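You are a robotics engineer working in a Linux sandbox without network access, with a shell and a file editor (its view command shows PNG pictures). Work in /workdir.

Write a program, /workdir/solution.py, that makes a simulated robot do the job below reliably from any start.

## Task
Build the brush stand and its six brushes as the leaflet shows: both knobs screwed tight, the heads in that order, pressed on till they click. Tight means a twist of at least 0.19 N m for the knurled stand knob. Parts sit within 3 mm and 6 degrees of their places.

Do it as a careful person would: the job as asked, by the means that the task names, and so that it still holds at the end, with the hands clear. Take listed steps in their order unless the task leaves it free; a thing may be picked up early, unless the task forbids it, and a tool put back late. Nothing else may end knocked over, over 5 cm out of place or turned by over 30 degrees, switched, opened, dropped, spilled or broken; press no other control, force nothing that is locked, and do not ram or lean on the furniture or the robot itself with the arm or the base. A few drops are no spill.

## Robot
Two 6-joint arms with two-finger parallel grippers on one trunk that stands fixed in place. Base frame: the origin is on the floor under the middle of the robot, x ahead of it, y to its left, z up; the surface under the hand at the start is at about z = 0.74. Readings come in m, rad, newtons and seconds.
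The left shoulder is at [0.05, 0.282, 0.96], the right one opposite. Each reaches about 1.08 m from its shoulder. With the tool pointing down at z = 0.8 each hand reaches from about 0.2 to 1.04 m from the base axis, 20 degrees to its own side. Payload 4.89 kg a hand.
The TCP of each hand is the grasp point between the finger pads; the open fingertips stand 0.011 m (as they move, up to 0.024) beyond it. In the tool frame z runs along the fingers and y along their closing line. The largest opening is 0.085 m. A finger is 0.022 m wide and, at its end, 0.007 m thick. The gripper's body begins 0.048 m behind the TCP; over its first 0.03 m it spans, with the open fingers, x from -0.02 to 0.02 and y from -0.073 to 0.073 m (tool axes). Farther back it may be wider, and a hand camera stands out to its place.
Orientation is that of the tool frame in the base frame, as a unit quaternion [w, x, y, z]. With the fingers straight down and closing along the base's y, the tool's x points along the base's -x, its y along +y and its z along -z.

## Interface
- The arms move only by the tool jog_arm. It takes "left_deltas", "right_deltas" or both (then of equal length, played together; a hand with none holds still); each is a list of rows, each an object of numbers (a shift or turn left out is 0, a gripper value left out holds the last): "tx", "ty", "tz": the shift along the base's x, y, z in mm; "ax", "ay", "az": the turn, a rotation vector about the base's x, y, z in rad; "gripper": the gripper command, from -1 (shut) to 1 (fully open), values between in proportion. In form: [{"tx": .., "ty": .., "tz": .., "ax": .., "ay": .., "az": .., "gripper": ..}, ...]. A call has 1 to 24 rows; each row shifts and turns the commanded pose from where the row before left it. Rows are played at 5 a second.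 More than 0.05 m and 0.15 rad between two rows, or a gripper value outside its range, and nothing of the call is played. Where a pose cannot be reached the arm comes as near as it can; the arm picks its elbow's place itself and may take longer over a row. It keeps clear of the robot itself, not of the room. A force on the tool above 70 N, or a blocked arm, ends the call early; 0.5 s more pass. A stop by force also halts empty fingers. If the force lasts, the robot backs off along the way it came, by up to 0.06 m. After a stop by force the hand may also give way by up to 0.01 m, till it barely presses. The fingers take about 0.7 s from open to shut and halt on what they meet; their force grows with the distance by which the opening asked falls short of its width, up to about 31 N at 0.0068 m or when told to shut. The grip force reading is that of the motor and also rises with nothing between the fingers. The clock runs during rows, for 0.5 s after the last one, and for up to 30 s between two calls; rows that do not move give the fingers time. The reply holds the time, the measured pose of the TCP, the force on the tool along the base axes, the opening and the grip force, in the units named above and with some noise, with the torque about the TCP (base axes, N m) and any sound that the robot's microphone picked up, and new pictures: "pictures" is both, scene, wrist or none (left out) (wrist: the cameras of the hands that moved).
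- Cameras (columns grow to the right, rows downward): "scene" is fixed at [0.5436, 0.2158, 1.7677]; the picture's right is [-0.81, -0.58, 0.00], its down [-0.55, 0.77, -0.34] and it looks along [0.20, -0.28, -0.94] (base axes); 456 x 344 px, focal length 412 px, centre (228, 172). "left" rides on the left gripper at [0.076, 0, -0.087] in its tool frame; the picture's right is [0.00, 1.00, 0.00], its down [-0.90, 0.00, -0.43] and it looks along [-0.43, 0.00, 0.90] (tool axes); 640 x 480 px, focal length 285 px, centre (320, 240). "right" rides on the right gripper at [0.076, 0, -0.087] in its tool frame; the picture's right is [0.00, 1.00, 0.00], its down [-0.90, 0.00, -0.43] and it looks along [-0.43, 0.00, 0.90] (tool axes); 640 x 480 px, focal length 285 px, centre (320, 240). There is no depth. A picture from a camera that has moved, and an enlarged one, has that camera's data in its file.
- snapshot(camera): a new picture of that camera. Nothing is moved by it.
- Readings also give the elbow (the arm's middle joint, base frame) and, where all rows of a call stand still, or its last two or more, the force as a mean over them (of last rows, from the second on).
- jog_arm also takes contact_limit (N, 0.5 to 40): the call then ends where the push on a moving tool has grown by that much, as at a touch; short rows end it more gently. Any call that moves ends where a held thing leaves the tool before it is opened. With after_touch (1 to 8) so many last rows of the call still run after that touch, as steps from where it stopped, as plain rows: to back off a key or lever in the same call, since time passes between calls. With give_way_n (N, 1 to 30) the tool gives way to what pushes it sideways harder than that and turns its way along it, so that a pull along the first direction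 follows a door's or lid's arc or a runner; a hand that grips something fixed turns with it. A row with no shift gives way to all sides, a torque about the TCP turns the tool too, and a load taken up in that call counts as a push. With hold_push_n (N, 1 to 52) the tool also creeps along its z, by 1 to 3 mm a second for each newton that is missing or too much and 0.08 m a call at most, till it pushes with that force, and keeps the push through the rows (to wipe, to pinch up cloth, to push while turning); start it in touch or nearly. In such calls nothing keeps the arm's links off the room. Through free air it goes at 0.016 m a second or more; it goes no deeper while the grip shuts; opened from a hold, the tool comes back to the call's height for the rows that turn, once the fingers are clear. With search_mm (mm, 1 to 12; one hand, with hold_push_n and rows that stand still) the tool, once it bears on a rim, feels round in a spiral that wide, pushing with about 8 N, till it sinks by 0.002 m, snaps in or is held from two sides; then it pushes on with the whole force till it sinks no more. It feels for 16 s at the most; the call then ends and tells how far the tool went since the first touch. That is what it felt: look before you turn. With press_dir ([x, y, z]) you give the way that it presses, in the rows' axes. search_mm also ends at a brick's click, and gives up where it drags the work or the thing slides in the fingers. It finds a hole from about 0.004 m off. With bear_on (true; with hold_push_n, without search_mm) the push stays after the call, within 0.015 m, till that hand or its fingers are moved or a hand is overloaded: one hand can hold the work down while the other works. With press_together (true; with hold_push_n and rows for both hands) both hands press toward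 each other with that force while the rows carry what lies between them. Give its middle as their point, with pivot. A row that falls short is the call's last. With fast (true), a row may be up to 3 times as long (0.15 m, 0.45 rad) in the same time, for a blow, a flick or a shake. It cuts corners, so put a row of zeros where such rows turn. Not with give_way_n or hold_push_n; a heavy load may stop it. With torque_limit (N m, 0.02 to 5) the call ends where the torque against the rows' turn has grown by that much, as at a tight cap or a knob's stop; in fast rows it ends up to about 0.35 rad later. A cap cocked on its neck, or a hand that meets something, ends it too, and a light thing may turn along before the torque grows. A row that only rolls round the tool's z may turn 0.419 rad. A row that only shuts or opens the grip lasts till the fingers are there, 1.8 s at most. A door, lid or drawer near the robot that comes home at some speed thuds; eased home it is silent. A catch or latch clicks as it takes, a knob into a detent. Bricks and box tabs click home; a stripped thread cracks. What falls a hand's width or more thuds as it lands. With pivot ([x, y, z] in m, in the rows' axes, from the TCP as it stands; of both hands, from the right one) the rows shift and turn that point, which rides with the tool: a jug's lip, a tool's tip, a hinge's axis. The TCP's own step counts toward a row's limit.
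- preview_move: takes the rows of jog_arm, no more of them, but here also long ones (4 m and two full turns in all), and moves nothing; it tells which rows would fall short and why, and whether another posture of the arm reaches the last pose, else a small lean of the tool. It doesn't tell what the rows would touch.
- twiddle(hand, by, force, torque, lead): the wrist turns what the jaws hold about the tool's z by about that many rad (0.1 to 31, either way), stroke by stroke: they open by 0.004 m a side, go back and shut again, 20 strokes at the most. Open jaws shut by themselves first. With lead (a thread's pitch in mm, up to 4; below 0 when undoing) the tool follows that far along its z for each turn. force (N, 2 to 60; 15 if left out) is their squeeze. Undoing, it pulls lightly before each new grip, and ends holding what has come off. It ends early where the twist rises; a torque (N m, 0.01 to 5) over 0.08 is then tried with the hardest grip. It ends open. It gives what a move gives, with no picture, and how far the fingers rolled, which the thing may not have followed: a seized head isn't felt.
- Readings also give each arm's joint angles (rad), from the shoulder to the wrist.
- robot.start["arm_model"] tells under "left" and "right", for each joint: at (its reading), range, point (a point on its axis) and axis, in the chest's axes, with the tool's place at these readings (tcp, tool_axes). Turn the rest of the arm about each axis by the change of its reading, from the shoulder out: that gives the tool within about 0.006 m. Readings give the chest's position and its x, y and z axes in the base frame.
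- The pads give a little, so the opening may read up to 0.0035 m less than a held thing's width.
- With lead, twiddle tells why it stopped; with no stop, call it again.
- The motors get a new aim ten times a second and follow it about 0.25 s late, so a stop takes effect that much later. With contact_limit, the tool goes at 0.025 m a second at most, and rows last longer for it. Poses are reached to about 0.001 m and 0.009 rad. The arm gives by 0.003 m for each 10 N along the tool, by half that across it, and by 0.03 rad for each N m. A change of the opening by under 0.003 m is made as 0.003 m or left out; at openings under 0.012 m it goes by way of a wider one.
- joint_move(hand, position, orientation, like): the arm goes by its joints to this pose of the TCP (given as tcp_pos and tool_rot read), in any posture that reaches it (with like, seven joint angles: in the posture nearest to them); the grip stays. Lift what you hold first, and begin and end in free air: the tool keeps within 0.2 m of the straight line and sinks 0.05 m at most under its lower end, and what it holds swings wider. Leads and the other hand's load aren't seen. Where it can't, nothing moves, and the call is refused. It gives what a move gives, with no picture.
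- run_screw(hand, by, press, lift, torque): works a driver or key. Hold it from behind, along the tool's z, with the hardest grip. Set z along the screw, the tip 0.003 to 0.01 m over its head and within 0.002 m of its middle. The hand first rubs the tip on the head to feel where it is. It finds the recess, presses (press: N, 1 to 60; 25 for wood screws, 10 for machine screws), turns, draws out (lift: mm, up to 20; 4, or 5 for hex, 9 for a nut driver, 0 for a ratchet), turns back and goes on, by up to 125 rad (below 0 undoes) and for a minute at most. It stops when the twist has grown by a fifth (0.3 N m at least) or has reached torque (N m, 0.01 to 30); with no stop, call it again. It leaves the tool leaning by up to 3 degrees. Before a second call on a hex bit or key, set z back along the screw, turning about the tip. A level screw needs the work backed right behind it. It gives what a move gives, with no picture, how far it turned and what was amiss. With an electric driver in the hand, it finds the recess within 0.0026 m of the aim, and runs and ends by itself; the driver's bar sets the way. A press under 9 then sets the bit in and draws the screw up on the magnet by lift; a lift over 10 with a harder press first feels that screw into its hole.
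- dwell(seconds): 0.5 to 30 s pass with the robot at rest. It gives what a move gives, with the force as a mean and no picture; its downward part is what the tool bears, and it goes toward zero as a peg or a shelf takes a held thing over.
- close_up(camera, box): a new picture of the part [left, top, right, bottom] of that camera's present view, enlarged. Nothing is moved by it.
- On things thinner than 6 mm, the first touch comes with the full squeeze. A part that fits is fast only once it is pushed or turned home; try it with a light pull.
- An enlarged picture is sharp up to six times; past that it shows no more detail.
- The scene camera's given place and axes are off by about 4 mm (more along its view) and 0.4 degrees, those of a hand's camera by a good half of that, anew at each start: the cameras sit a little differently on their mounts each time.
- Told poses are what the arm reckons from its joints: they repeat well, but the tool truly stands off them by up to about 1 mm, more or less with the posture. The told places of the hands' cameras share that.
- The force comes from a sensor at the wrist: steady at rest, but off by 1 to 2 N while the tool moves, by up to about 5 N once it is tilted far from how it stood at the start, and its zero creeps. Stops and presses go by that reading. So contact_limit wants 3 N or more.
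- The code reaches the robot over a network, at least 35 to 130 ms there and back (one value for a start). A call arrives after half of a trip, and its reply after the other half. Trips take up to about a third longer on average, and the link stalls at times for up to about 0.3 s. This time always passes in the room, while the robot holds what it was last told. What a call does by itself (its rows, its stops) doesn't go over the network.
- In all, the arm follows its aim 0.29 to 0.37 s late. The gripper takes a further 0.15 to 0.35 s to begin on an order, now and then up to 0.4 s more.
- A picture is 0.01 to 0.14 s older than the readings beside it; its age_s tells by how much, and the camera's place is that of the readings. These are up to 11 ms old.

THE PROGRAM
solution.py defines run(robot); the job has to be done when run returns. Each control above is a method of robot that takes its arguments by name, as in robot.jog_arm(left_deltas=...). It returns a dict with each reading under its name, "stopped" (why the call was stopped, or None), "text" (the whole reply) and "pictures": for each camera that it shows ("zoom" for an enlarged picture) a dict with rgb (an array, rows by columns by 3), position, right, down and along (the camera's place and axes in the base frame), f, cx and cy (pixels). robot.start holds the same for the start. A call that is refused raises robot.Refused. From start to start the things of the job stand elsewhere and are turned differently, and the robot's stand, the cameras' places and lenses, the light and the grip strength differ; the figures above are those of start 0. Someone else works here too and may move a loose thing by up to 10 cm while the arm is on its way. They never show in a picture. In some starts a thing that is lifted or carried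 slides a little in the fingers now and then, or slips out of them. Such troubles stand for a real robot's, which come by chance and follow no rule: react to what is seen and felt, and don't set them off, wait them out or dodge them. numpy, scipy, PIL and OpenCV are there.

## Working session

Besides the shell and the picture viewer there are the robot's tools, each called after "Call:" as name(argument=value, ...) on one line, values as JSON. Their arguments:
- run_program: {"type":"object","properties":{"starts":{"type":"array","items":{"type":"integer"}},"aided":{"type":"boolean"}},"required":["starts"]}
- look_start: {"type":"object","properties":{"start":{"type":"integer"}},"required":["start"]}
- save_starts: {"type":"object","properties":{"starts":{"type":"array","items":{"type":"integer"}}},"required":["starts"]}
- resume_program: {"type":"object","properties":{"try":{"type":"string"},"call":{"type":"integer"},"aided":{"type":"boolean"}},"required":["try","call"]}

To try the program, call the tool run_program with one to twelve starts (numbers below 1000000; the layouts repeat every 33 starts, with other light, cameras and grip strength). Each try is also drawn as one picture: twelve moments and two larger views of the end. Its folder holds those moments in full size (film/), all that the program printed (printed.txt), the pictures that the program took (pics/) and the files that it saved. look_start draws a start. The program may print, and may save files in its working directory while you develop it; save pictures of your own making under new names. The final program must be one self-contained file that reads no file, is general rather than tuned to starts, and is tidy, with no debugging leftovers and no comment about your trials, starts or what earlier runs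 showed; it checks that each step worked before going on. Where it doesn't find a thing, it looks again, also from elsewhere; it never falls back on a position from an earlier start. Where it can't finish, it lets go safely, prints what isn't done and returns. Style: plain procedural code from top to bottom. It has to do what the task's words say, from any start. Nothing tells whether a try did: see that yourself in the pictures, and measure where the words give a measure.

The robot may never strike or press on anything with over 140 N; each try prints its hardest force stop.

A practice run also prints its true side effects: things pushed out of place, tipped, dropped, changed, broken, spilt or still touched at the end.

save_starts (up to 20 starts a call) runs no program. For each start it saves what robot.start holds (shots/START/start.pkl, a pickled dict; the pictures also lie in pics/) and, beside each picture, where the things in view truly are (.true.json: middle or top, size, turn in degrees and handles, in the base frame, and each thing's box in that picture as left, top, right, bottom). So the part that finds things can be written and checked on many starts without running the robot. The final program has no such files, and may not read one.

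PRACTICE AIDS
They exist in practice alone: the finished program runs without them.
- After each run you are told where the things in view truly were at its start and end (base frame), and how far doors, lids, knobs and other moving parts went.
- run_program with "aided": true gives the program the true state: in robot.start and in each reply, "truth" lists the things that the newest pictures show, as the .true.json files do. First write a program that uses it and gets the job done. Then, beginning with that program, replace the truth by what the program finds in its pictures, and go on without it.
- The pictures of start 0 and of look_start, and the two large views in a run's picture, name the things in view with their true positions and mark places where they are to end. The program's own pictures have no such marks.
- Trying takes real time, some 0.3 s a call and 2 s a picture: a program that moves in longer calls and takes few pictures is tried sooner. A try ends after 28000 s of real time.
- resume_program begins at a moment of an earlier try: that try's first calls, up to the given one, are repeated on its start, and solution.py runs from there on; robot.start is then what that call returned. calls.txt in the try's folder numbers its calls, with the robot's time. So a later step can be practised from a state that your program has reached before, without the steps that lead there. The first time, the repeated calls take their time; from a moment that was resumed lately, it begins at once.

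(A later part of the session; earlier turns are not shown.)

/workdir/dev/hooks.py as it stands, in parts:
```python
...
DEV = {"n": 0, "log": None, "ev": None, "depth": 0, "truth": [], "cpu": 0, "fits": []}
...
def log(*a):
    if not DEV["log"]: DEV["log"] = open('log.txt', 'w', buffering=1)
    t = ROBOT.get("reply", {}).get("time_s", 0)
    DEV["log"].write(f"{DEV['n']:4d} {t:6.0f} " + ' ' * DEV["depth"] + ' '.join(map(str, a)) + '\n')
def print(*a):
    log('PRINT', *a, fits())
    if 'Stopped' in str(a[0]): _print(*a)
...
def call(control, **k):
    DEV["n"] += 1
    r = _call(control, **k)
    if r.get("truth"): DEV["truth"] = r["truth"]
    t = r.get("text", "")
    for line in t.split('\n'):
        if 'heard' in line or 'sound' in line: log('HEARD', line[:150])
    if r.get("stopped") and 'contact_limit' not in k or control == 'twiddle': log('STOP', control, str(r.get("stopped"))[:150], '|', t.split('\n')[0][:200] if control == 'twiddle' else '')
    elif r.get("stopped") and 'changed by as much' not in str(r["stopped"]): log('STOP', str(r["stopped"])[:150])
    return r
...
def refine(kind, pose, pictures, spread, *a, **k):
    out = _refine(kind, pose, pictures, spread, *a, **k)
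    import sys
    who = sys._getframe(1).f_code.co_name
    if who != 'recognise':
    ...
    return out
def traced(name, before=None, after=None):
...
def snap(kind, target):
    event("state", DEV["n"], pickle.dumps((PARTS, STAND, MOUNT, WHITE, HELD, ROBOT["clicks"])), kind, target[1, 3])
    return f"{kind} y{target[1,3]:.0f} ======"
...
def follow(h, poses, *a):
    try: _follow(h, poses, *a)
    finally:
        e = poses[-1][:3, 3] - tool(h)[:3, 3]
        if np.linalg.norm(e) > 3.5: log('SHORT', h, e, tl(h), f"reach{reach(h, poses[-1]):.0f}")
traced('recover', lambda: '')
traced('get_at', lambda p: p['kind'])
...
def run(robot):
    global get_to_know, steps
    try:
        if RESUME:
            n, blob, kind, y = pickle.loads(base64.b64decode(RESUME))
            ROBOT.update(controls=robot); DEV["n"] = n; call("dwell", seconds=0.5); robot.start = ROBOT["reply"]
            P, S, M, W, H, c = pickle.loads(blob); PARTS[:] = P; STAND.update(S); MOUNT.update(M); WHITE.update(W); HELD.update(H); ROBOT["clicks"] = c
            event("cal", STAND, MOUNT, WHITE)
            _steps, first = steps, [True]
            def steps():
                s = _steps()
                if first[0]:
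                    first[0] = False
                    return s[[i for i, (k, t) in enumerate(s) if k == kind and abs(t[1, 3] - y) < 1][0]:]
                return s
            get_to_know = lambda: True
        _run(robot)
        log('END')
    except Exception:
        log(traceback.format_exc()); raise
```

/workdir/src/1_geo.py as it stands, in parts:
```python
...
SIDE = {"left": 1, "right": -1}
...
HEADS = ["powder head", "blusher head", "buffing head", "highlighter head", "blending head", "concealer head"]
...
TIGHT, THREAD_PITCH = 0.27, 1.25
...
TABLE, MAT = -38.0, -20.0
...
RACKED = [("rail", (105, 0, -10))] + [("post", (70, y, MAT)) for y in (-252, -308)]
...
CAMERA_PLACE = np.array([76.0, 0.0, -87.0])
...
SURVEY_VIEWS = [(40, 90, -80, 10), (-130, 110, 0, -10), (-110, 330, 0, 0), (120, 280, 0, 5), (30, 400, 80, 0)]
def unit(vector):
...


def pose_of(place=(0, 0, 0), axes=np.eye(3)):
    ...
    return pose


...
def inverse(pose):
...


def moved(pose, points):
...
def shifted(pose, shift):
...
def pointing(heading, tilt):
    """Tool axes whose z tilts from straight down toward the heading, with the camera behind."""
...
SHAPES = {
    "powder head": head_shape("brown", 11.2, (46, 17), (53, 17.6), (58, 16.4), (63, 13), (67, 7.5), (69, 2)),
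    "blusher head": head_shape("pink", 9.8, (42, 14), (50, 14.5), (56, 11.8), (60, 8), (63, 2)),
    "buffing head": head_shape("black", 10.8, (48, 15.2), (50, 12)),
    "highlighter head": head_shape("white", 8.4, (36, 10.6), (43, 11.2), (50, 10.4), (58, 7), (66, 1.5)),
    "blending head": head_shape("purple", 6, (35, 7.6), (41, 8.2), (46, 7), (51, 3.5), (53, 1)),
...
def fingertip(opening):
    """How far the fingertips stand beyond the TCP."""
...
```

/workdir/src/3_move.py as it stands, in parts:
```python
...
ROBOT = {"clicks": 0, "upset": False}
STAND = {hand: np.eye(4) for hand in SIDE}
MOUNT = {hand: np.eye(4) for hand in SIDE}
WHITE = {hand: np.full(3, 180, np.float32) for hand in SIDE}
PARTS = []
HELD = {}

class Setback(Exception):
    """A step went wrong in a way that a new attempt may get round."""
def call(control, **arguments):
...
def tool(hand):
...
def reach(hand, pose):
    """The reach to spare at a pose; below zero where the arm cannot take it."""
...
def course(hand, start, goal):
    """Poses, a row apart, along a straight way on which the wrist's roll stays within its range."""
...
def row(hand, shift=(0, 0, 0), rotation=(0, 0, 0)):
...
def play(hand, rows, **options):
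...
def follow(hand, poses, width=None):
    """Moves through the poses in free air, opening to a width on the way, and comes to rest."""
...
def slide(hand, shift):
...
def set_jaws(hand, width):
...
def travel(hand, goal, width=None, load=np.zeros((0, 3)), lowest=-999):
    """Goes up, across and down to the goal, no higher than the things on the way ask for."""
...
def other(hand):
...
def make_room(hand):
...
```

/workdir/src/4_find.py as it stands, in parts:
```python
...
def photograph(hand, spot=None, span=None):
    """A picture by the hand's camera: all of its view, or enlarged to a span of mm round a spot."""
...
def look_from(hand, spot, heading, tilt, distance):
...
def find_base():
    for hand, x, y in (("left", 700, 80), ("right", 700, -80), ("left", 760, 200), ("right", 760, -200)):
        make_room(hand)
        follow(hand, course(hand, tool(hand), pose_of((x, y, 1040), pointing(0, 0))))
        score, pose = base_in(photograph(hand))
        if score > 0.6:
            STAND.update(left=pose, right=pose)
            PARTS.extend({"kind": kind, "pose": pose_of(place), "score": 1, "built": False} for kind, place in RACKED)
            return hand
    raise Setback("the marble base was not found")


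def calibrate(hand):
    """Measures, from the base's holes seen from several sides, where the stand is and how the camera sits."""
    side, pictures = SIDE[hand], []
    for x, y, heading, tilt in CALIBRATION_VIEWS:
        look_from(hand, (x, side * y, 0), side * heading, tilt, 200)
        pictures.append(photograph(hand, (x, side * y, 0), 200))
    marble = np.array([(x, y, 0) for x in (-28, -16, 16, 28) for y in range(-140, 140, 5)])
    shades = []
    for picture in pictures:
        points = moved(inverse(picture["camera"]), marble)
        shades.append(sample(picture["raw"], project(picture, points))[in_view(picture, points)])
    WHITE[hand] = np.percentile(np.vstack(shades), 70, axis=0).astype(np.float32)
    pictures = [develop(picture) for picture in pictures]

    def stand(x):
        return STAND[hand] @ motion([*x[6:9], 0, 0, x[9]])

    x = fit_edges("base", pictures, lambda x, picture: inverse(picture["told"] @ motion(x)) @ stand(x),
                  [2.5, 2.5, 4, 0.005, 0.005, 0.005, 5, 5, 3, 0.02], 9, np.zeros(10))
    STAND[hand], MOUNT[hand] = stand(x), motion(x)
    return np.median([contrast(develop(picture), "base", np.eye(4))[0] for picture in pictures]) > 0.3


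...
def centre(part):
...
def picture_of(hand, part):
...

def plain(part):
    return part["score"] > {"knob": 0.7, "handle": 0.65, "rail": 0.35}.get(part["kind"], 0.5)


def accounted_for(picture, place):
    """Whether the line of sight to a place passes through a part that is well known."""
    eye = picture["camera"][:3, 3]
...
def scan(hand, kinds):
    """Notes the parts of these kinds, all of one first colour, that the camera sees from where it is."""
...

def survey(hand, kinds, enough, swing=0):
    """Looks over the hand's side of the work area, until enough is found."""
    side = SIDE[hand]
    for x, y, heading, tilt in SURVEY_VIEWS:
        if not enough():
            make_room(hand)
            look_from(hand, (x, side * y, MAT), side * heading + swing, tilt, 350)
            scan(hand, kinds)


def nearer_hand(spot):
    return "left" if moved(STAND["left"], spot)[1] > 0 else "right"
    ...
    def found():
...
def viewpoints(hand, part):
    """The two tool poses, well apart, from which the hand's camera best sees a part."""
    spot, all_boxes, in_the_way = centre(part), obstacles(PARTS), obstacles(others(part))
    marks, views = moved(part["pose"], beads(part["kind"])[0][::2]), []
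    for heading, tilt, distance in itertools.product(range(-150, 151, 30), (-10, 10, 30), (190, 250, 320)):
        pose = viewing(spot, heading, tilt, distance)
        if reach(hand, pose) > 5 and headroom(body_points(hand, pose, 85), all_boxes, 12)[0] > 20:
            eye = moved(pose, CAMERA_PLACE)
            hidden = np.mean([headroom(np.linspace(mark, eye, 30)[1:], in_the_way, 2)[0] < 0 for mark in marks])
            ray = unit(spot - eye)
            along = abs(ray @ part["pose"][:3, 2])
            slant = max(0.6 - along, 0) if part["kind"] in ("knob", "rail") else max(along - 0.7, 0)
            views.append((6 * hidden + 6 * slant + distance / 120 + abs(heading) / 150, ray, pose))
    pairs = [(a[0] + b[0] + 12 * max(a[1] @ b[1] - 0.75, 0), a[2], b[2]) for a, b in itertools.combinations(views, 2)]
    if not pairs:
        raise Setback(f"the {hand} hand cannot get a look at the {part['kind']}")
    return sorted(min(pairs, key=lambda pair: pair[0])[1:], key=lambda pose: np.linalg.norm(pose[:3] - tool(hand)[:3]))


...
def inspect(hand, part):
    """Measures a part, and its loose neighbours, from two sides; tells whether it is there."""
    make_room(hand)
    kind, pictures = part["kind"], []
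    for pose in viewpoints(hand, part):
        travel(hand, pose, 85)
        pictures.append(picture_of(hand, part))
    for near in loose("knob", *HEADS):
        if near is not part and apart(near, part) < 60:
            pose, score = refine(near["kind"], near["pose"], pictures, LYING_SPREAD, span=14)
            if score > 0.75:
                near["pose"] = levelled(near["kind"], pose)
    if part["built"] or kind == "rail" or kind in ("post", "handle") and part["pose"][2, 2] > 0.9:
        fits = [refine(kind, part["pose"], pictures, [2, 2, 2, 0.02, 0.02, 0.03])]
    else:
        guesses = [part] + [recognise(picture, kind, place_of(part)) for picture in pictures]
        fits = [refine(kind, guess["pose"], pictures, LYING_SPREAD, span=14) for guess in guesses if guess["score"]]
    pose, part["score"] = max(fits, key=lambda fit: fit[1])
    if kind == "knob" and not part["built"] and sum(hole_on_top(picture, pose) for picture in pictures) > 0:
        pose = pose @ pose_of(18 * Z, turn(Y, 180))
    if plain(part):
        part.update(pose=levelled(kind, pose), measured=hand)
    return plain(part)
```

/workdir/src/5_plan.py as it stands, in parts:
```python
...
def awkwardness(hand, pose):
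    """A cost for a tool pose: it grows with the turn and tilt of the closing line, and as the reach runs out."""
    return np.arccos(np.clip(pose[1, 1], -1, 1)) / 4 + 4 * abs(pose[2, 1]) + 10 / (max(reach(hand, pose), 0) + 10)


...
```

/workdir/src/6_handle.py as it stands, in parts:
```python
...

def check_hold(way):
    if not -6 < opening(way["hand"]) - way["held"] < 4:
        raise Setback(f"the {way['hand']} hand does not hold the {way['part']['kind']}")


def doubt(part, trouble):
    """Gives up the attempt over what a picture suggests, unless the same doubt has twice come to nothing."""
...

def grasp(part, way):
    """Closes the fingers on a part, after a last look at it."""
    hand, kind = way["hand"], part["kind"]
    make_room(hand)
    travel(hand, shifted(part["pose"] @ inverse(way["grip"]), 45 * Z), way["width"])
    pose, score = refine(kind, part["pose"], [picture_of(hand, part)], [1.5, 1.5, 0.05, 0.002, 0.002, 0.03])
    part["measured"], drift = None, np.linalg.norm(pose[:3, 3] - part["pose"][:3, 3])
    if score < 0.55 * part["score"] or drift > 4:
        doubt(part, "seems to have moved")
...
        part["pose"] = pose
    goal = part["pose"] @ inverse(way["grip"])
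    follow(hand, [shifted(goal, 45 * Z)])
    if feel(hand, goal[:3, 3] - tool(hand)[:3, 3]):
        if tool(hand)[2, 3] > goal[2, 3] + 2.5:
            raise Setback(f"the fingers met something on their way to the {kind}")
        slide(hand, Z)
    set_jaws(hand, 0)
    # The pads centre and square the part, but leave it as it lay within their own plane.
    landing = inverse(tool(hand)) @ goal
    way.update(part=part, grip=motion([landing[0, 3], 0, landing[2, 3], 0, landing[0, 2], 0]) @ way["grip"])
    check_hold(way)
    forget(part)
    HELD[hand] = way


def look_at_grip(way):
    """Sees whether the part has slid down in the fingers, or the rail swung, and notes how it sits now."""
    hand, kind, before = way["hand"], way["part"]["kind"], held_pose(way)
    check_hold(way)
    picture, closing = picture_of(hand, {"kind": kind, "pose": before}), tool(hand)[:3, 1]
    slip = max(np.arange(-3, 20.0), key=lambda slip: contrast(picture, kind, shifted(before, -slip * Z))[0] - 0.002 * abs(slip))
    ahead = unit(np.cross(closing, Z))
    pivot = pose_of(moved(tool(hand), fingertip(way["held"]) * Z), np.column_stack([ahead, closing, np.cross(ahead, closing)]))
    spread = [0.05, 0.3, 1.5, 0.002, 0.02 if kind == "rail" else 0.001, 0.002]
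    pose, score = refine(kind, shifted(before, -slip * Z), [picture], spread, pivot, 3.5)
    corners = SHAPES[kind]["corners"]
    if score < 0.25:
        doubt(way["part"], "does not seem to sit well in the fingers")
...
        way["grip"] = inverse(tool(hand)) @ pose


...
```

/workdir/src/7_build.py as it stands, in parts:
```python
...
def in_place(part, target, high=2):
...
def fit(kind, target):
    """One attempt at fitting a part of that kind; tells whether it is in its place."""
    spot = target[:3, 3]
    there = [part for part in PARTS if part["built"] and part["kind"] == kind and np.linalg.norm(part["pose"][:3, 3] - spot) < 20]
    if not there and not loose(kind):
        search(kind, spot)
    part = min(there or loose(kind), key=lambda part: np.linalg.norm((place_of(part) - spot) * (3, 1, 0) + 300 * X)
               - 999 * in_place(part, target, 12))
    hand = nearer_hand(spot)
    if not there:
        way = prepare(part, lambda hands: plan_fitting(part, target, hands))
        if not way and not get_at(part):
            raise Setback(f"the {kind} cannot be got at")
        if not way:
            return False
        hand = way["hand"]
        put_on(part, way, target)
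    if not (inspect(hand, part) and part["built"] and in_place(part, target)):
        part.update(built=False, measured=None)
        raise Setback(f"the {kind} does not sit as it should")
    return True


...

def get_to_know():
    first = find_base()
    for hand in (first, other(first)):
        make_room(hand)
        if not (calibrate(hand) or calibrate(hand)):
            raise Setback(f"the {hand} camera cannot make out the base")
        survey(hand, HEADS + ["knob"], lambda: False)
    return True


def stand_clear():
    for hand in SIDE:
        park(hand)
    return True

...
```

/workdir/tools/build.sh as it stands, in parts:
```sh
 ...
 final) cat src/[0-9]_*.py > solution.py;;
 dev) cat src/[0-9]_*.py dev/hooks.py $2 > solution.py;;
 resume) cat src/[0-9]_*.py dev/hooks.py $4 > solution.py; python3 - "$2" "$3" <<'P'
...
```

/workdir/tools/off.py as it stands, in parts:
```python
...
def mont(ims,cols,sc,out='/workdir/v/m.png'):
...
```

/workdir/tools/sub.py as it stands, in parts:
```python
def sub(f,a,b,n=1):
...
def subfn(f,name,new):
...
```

```bash
cd /workdir; cat > dev/x_tight.py <<'P'

def screw_tight(way):
    hand = way['hand']
    def T(tag, r):
        call('snapshot', camera=hand)
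        tr = [(t['name'][:4], t['yaw']) for t in DEV['truth'] if abs(t['centre'][0] - .816) < .01 and (abs(t['centre'][1] + .255) < .01 or 'rail' in t['name'])]
        log(tag, str(r['stopped'])[:18], round(r[hand + '_wrist_torque'][2], 3), 'yaw', round(float(np.degrees(np.arctan2(tool(hand)[1, 1], tool(hand)[0, 1]))), 1), tr)
    for _ in range(6):
        r = call("twiddle", hand=hand, by=31, torque=0.06, lead=THREAD_PITCH)
        if r['stopped']: break
    T('soft', r); log(r['text'].split('\n')[-4:])
    start = tool(hand)
    for limit in (0.1, 0.1, 0.1, 0.15, 0.15, 0.15, 0.2, 0.2, 0.2, 0.25, 0.25, 0.25, 0.3, 0.3, 0.3, 0.4, 0.4, 0.4):
        set_jaws(hand, 0)
        r = play(hand, [row(hand, rotation=-0.06 * Z)] * 12, torque_limit=limit)
        T(limit, r)
        set_jaws(hand, 34); follow(hand, [start])
    for k in range(3):
        set_jaws(hand, 0)
        r = play(hand, [row(hand, rotation=-0.3 * Z)] * 4)
        T('fast', r)
        set_jaws(hand, 34); follow(hand, [start])
    raise SystemExit
P
tools/build.sh resume 030_start15 171 dev/x_tight.py
```

```text
resume at 171 knob -155.0
```

Call:
resume_program(try="030_start15", call=171, aided=true)

```text
start 15: the program ran to its end; ended at 596 s after 130 calls; force stops 0; side effects: none; picture: runs/033_start15/film.png
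truly, at the start (base frame, m): brush rail middle [0.921, -0.1, 0.772], turned -90.0 degrees; square stand post middle [0.886, -0.352, 0.794], turned -90.0 degrees; square stand post middle [0.886, -0.408, 0.794], turned -90.0 degrees; brush handle middle [0.766, 0.21, 0.81], turned -90.0 degrees; brush handle middle [0.766, 0.15, 0.81], turned -90.0 degrees; brush handle middle [0.826, 0.21, 0.81], turned -90.0 degrees; brush handle middle [0.826, 0.15, 0.81], turned -90.0 degrees; brush handle middle [0.886, 0.21, 0.81], turned -90.0 degrees; brush handle middle [0.886, 0.15, 0.81], turned -90.0 degrees; knurled stand knob middle [0.728, -0.082, 0.767], turned -33.0 degrees; knurled stand knob middle [0.753, -0.419, 0.767], turned -134.0 degrees; powder brush head middle [0.744, -0.199, 0.773], turned 51.0 degrees; blusher brush head middle [0.983, 0.181, 0.752], turned -1.0 degrees; buffing brush head middle [0.676, -0.365, 0.769], turned -47.0 degrees; highlighter brush head middle [0.647, 0.093, 0.769], turned 96.0 degrees; blending brush head middle [0.59, -0.17, 0.748], turned -165.0 degrees
truly, at the end (base frame, m): brush rail middle [0.815, -0.1, 0.827], turned -90.0 degrees; square stand post middle [0.816, -0.255, 0.804], turned -92.0 degrees; brush handle middle [0.766, 0.21, 0.81], turned -90.0 degrees; brush handle middle [0.766, 0.15, 0.81], turned -90.0 degrees; brush handle middle [0.826, 0.21, 0.81], turned -90.0 degrees; brush handle middle [0.826, 0.15, 0.81], turned -90.0 degrees; brush handle middle [0.886, 0.21, 0.81], turned -90.0 degrees; brush handle middle [0.886, 0.15, 0.81], turned -90.0 degrees; knurled stand knob middle [0.816, -0.255, 0.84], turned -51.0 degrees; knurled stand knob middle [0.753, -0.419, 0.767], turned -134.0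 degrees; powder brush head middle [0.743, -0.201, 0.772], turned 51.0 degrees; blusher brush head middle [0.983, 0.181, 0.752], turned -1.0 degrees; buffing brush head middle [0.676, -0.365, 0.769], turned -47.0 degrees; highlighter brush head middle [0.647, 0.093, 0.769], turned 95.0 degrees; blending brush head middle [0.59, -0.17, 0.748], turned -165.0 degrees; concealer brush head middle [0.682, -0.199, 0.765], turned -27.0 degrees
```

```bash
cd /workdir; cut -c13-250 runs/033_start15/log.txt | grep -v "STOP jog" | tail -28
```

```text
 grip  0.99[-0.   0.1 -1.3]0.0 
 press -> [   0.9 -155.1   60.3] h-135 l0.2 F[-0.9  0.6  6.1] open25.6 
 STOP twiddle None | time_s: 342.1
 STOP twiddle None | time_s: 405.1
 STOP twiddle the twist at the wrist rose to the torque asked for | time_s: 440.5
 soft the twist at the w -0.03 yaw 93.2 [('brus', -90.0), ('squa', -92.0), ('knur', -31.0)]
 ['chest axes: [[1.0, 0.0, 0.0], [0.0, 1.0, 0.0], [0.0, 0.0, 1.0]]', 'fingers rolled: 3.159', 'strokes: 4', 'stopped: the twist at the wrist rose to the torque asked for']
 0.1 stopped in row 3 ( -0.16 yaw 89.8 [('brus', -89.0), ('squa', -91.0), ('knur', -34.0)]
 0.1 stopped in row 3 ( -0.14 yaw 91.1 [('brus', -89.0), ('squa', -91.0), ('knur', -36.0)]
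 0.1 stopped in row 3 ( -0.15 yaw 91.5 [('brus', -89.0), ('squa', -91.0), ('knur', -35.0)]
 0.15 stopped in row 3 ( -0.07 yaw 87.6 [('brus', -90.0), ('squa', -92.0), ('knur', -39.0)]
 0.15 stopped in row 3 ( -0.04 yaw 86.0 [('brus', -90.0), ('squa', -92.0), ('knur', -41.0)]
 0.15 stopped in row 4 ( -0.01 yaw 84.6 [('brus', -90.0), ('squa', -93.0), ('knur', -42.0)]
 0.2 stopped in row 4 ( -0.02 yaw 83.0 [('brus', -90.0), ('squa', -92.0), ('knur', -43.0)]
 0.2 stopped in row 4 ( -0.05 yaw 82.1 [('brus', -90.0), ('squa', -92.0), ('knur', -44.0)]
 0.2 stopped in row 5 ( -0.03 yaw 81.1 [('brus', -90.0), ('squa', -93.0), ('knur', -44.0)]
 0.25 stopped in row 6 ( -0.02 yaw 77.5 [('brus', -90.0), ('squa', -92.0), ('knur', -45.0)]
 0.25 stopped in row 9 ( -0.09 yaw 68.5 [('brus', -89.0), ('squa', -91.0), ('knur', -44.0)]
 0.25 stopped in row 6 ( -0.15 yaw 78.8 [('brus', -89.0), ('squa', -91.0), ('knur', -44.0)]
 0.3 None 0.05 yaw 52.3 [('brus', -91.0), ('squa', -93.0), ('knur', -47.0)]
 0.3 None 0.1 yaw 51.9 [('brus', -91.0), ('squa', -93.0), ('knur', -48.0)]
 0.3 None 0.1 yaw 52.0 [('brus', -91.0), ('squa', -93.0), ('knur', -48.0)]
 0.4 None 0.08 yaw 52.1 [('brus', -91.0), ('squa', -93.0), ('knur', -49.0)]
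 0.4 None 0.08 yaw 52.5 [('brus', -91.0), ('squa', -93.0), ('knur', -49.0)]
 0.4 None 0.1 yaw 52.0 [('brus', -91.0), ('squa', -93.0), ('knur', -49.0)]
 fast None 0.18 yaw 25.0 [('brus', -91.0), ('squa', -93.0), ('knur', -51.0)]
 fast None 0.23 yaw 24.9 [('brus', -91.0), ('squa', -93.0), ('knur', -52.0)]
 fast None 0.23 yaw 24.7 [('brus', -91.0), ('squa', -93.0), ('knur', -52.0)]
```

```bash
cd /workdir; python3 - <<'P'
exec(open('/workdir/tools/off.py').read())
import glob
ims=[cv2.imread(glob.glob(f'shots/{s}/pics/*{c}.png')[0]) for s in (1,34) for c in ('left','right','scene')]
mont(ims,3,0.5)
P
```

```text
(no output)
```

View /workdir/v/m.png

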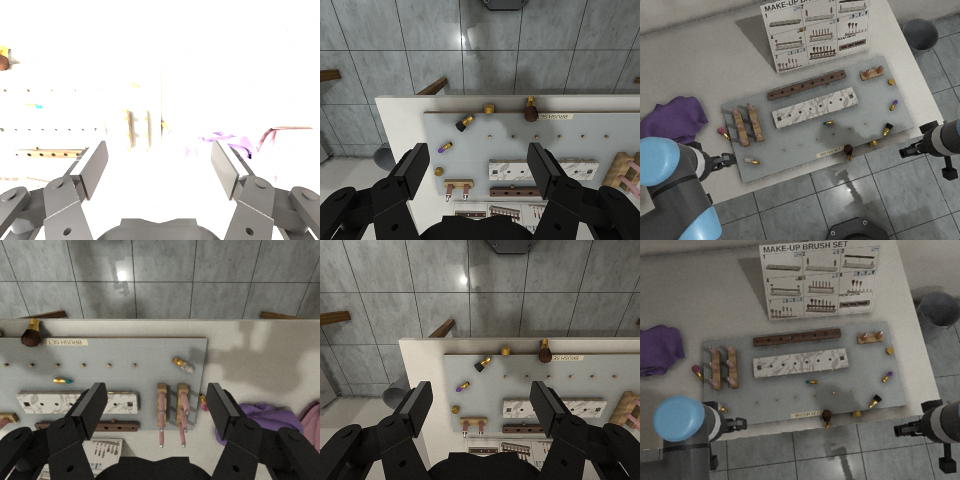

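```bash
cd /workdir; python3 - <<'P'
exec(open('tools/sub.py').read())
sub('src/3_move.py','PARTS = []\n','EYES = {hand: hand for hand in SIDE}\nPARTS = []\n')
# finding
sub('src/4_find.py','''    for hand, x, y in (("left", 700, 80), ("right", 700, -80), ("left", 760, 200), ("right", 760, -200)):
        make_room(hand)
        follow(hand, course(hand, tool(hand), pose_of((x, y, 1040), pointing(0, 0))))
''','''    for (x, y), hand in itertools.product(((700, 80), (760, 200), (660, -20)), sorted(set(EYES.values()))):
        make_room(hand)
        follow(hand, course(hand, tool(hand), pose_of((x, SIDE[hand] * y, 1040), pointing(0, 0))))
''')
subfn('src/4_find.py','plain','''
def plain(part):
    """Whether a part shows well enough to be believed. On the stand there is little to mistake it for."""
    needed = {"knob": 0.7, "handle": 0.65, "rail": 0.35}.get(part["kind"], 0.5)
    return part["score"] > (min(needed, 0.42) if part["score"] and np.all(abs(centre(part) - (0, 0, 80)) < (6, 165, 70)) else needed)
''')
subfn('src/4_find.py','survey','''
def survey(hand, kinds, enough, swing=0):
    """Looks over the hand's side of the work area, until enough is found."""
    side, looking = SIDE[hand], EYES[hand]
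    for x, y, heading, tilt in SURVEY_VIEWS:
        if not enough():
            heading, tilt = (heading, tilt) if looking == hand else (45, 25)
            make_room(looking)
            look_from(looking, (x, side * y, MAT), side * heading + swing, tilt, 350)
            scan(looking, kinds)
''')
sub('src/4_find.py','''            make_room(hand)
            look_from(hand, (*last_seen[:2], MAT), heading, 5, 320)
            scan(hand, kinds)
''','''            make_room(EYES[hand])
            look_from(EYES[hand], (*last_seen[:2], MAT), heading, 5, 320)
            scan(EYES[hand], kinds)
''')
sub('src/4_find.py','''    """Measures a part, and its loose neighbours, from two sides; tells whether it is there."""
    make_room(hand)
    kind, pictures = part["kind"], []
    for pose in viewpoints(hand, part):
        travel(hand, pose, 85)
        pictures.append(picture_of(hand, part))
''','''    """Measures a part for a hand, and its loose neighbours, from two sides; tells whether it is there."""
    kind, looking, pictures = part["kind"], EYES[hand], []
    make_room(looking)
    for pose in viewpoints(looking, part):
        travel(looking, pose, 85)
        pictures.append(picture_of(looking, part))
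''')
sub('src/4_find.py','''    for heading, tilt, distance in itertools.product(range(-150, 151, 30), (-10, 10, 30), (190, 250, 320)):
''','''    stands = [*itertools.product((-10, 10, 30), (190, 250, 320)), (30, 420), (42, 420)]
    for heading, (tilt, distance) in itertools.product(range(-150, 151, 30), stands):
''')
sub('src/5_plan.py','''    return np.arccos(np.clip(pose[1, 1], -1, 1)) / 4 + 4 * abs(pose[2, 1]) + 10 / (max(reach(hand, pose), 0) + 10)
''','''    blind = 3 * (EYES[hand] != hand)
    return np.arccos(np.clip(pose[1, 1], -1, 1)) / 4 + 4 * abs(pose[2, 1]) + 10 / (max(reach(hand, pose), 0) + 10) + blind
''')
sub('src/5_plan.py','''it grows with the turn and tilt of the closing line, and as the reach runs out."""''','''it grows with the turn and tilt of the closing line, as the reach runs out, and for a
    hand that cannot see."""''')
# handling
sub('src/6_handle.py','''def grasp(part, way):
    """Closes the fingers on a part, after a last look at it."""
    hand, kind = way["hand"], part["kind"]
    make_room(hand)
    travel(hand, shifted(part["pose"] @ inverse(way["grip"]), 45 * Z), way["width"])
    pose, score = refine(kind, part["pose"], [picture_of(hand, part)], [1.5, 1.5, 0.05, 0.002, 0.002, 0.03])
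    part["measured"], drift = None, np.linalg.norm(pose[:3, 3] - part["pose"][:3, 3])
    if score < 0.55 * part["score"] or drift > 4:
        doubt(part, "seems to have moved")
    elif drift > 1.2 and kind in HEADS + ["knob"]:
        part["pose"] = pose
''','''def last_look(hand, part):
    """Sees, from just above, whether a part still lies as it was measured."""
    pose, score = refine(part["kind"], part["pose"], [picture_of(hand, part)], [1.5, 1.5, 0.05, 0.002, 0.002, 0.03])
    drift = np.linalg.norm(pose[:3, 3] - part["pose"][:3, 3])
    if score < 0.55 * part["score"] or drift > 4:
        doubt(part, "seems to have moved")
    elif drift > 1.2 and part["kind"] in HEADS + ["knob"]:
        part["pose"] = pose


def grasp(part, way):
    """Closes the fingers on a part."""
    hand, kind, part["measured"] = way["hand"], part["kind"], None
    make_room(hand)
    travel(hand, shifted(part["pose"] @ inverse(way["grip"]), 45 * Z), way["width"])
    if EYES[hand] == hand:
        last_look(hand, part)
''')
sub('src/6_handle.py','''    check_hold(way)
    picture, closing''','''    check_hold(way)
    if EYES[hand] != hand:
        return
    picture, closing''')
sub('src/6_handle.py','''    corners = SHAPES[kind]["corners"]
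    if score < 0.25:
        doubt(way["part"], "does not seem to sit well in the fingers")
    elif np.linalg.norm(moved(pose, corners) - moved(before, corners), axis=1).max() > 2.2:
''','''    change = moved(pose, SHAPES[kind]["corners"]) - moved(before, SHAPES[kind]["corners"])
    if score < 0.25:
        doubt(way["part"], "does not seem to sit well in the fingers")
    elif change[:, 2].min() < -1.8 or change[:, 2].max() > 5:
''')
subfn('src/7_build.py','screw_tight','''
def nip(way, torque):
    """Gives the knob a short stroke with the full grip; tells whether the twist rose to that torque."""
    hand, start = way["hand"], tool(way["hand"])
    set_jaws(hand, 0)
    rose = play(hand, [row(hand, rotation=-0.1 * Z)] * 6, torque_limit=torque)["stopped"]
    set_jaws(hand, way["held"] + 10)
    follow(hand, [start])
    return bool(rose)


def screw_tight(way):
    """Runs the held knob down its thread and tightens it; tells whether the twist rose as it should."""
    hand, slid = way["hand"], way["grip"][2, 3] - fingertip(way["held"]) - 5
    if slid > 3:
        set_jaws(hand, way["held"] + 10)
        slide(hand, -slid * Z)
    for _ in range(6):
        reason = call("twiddle", hand=hand, by=31, torque=TIGHT, lead=THREAD_PITCH)["stopped"] or ""
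        if "nothing" in reason:
            return False
        if nip(way, TIGHT) or "rose to the torque" in reason:
            nip(way, 1.25 * TIGHT)
            return True
    return False
''')
sub('src/7_build.py','''    if not (inspect(hand, part) and part["built"] and in_place(part, target)):
''','''    if not (part["built"] and (inspect(hand, part) or inspect(other(hand), part)) and in_place(part, target)):
''')
subfn('src/7_build.py','get_to_know','''
def get_to_know():
    """Finds the stand and the loose parts. A hand whose camera is dazzled is guided by the other's."""
    for hand in SIDE:
        if np.median(photograph(hand)["raw"]) > 250:
            EYES[hand] = other(hand)
    first = find_base()
    for hand in (first, other(first)):
        STAND[hand] = STAND[first]
        if EYES[hand] == hand and not (calibrate(hand) or calibrate(hand)):
            raise Setback(f"the {hand} camera cannot make out the base")
        survey(hand, HEADS + ["knob"], lambda: False)
    return True
''')
sub('src/4_find.py','''    side, pictures = SIDE[hand], []
''','''    side, pictures = SIDE[hand], []
    make_room(hand)
''')
sub('src/4_find.py','''            PARTS.extend({"kind": kind, "pose": pose_of(place), "score": 1, "built": False} for kind, place in RACKED)
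''','''            PARTS[:] = [{"kind": kind, "pose": pose_of(place), "score": 1, "built": False} for kind, place in RACKED]
''')
sub('dev/hooks.py',"traced('recover'","traced('nip', None, lambda r, w, t: f'{r} {t:.2f}')\ntraced('recover'")
sub('dev/hooks.py',"(PARTS, STAND, MOUNT, WHITE, HELD, ROBOT[\"clicks\"])","(PARTS, STAND, MOUNT, WHITE, HELD, (ROBOT[\"clicks\"], EYES))")
sub('dev/hooks.py','ROBOT["clicks"] = c','c = c if type(c) is tuple else (c, {}); ROBOT["clicks"] = c[0]; EYES.update(c[1])')
sub('dev/hooks.py',"if r.get(\"stopped\") and 'contact_limit' not in k or","if r.get(\"stopped\") and 'contact_limit' not in k and 'torque_limit' not in k or")
sub('dev/hooks.py',"'changed by as much' not in str(r[\"stopped\"])","'changed by as much' not in str(r[\"stopped\"]) and 'torque grew' not in str(r[\"stopped\"])")
sub('dev/hooks.py',"if np.linalg.norm(e) > 3.5:","if np.linalg.norm(e) > 6:")
P
python3 - <<'P'
exec(open('/workdir/tools/ev.py').read().split("if __name__")[0])
for y0,h in ((100,'right'),(-100,'left')):
    for k in SIDE: STAND[k]=pose_of((816,y0,778))
    PARTS[:]=[{'kind':k,'pose':pose_of(p),'built':False,'score':1} for k,p in RACKED]
    s=-SIDE[h]
    for p in PARTS+[{'kind':'knob','pose':pose_of((x,s*y,-20))} for x,y in ((150,400),(-100,450))]:
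        try:
            v=viewpoints(h,p); r=[unit(centre(p)-moved(q,CAMERA_PLACE)) for q in v]
            print(y0,h,p['kind'],p['pose'][:2,3],[round(np.linalg.norm(centre(p)-moved(q,CAMERA_PLACE))) for q in v],round(np.degrees(np.arccos(r[0]@r[1]))))
        except Setback as e: print(y0,h,p['kind'],p['pose'][:2,3],'NONE')
P
```

```text
Traceback (most recent call last):
  File "<stdin>", line 8, in <module>
  File "/workdir/src/4_find.py", line 208, in viewpoints
    return sorted(min(pairs, key=lambda pair: pair[0])[1:], key=lambda pose: np.linalg.norm(pose[:3] - tool(hand)[:3]))
  File "/workdir/src/4_find.py", line 208, in <lambda>
    return sorted(min(pairs, key=lambda pair: pair[0])[1:], key=lambda pose: np.linalg.norm(pose[:3] - tool(hand)[:3]))
                                                                                                       ~~~~^^^^^^
  File "/workdir/src/3_move.py", line 30, in tool
    w, x, y, z = ROBOT["reply"][hand + "_tool_rot"]
                 ~~~~~^^^^^^^^^
KeyError: 'reply'
```

```bash
cd /workdir; cat > /tmp/t.py <<'P'
exec(open('/workdir/tools/ev.py').read().split("if __name__")[0])
tool=lambda h:np.eye(4)
for y0,h in ((100,'right'),(50,'right'),(0,'right'),(-100,'left')):
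    for k in SIDE: STAND[k]=pose_of((816,y0,778))
    PARTS[:]=[{'kind':k,'pose':pose_of(p),'built':False,'score':1} for k,p in RACKED]
    s=-SIDE[h]; out=[]
    for p in PARTS+[{'kind':'knob','pose':pose_of((x,s*y,-20))} for x,y in ((150,400),(-100,400))]:
        if p['pose'][1,3]*s<100: continue
        try:
            v=viewpoints(h,p); r=[unit(centre(p)-moved(q,CAMERA_PLACE)) for q in v]
            out.append((p['kind'][0],*map(int,p['pose'][:2,3]),[round(np.linalg.norm(centre(p)-moved(q,CAMERA_PLACE))) for q in v],round(np.degrees(np.arccos(r[0]@r[1])))))
        except Setback as e: out.append((p['kind'][0],*map(int,p['pose'][:2,3]),'NONE'))
    print(y0,h,out)
P
python3 /tmp/t.py
```

```text
100 right [('h', -50, 250, [190, 320], 45), ('h', -50, 310, [250, 420], 50), ('h', 10, 250, [420, 250], 50), ('h', 10, 310, [320, 320], 23), ('h', 70, 250, [320, 320], 23), ('h', 70, 310, [420, 420], 27), ('k', 150, 400, 'NONE'), ('k', -100, 400, [420, 420], 45)]
50 right [('h', -50, 250, [190, 190], 45), ('h', -50, 310, [190, 420], 45), ('h', 10, 250, [190, 420], 45), ('h', 10, 310, [250, 320], 23), ('h', 70, 250, [420, 320], 50), ('h', 70, 310, [420, 420], 27), ('k', 150, 400, [420, 420], 26), ('k', -100, 400, [320, 320], 45)]
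0 right [('h', -50, 250, [190, 190], 45), ('h', -50, 310, [190, 250], 45), ('h', 10, 250, [250, 190], 45), ('h', 10, 310, [250, 320], 45), ('h', 70, 250, [420, 250], 50), ('h', 70, 310, [320, 320], 23), ('k', 150, 400, [420, 420], 26), ('k', -100, 400, [320, 190], 45)]
-100 left [('p', 70, -252, [320, 420], 50), ('p', 70, -308, [420, 420], 27), ('k', 150, -400, 'NONE'), ('k', -100, -400, [420, 420], 45)]
```

```bash
cd /workdir; tools/build.sh dev
```

```text
(no output)
```

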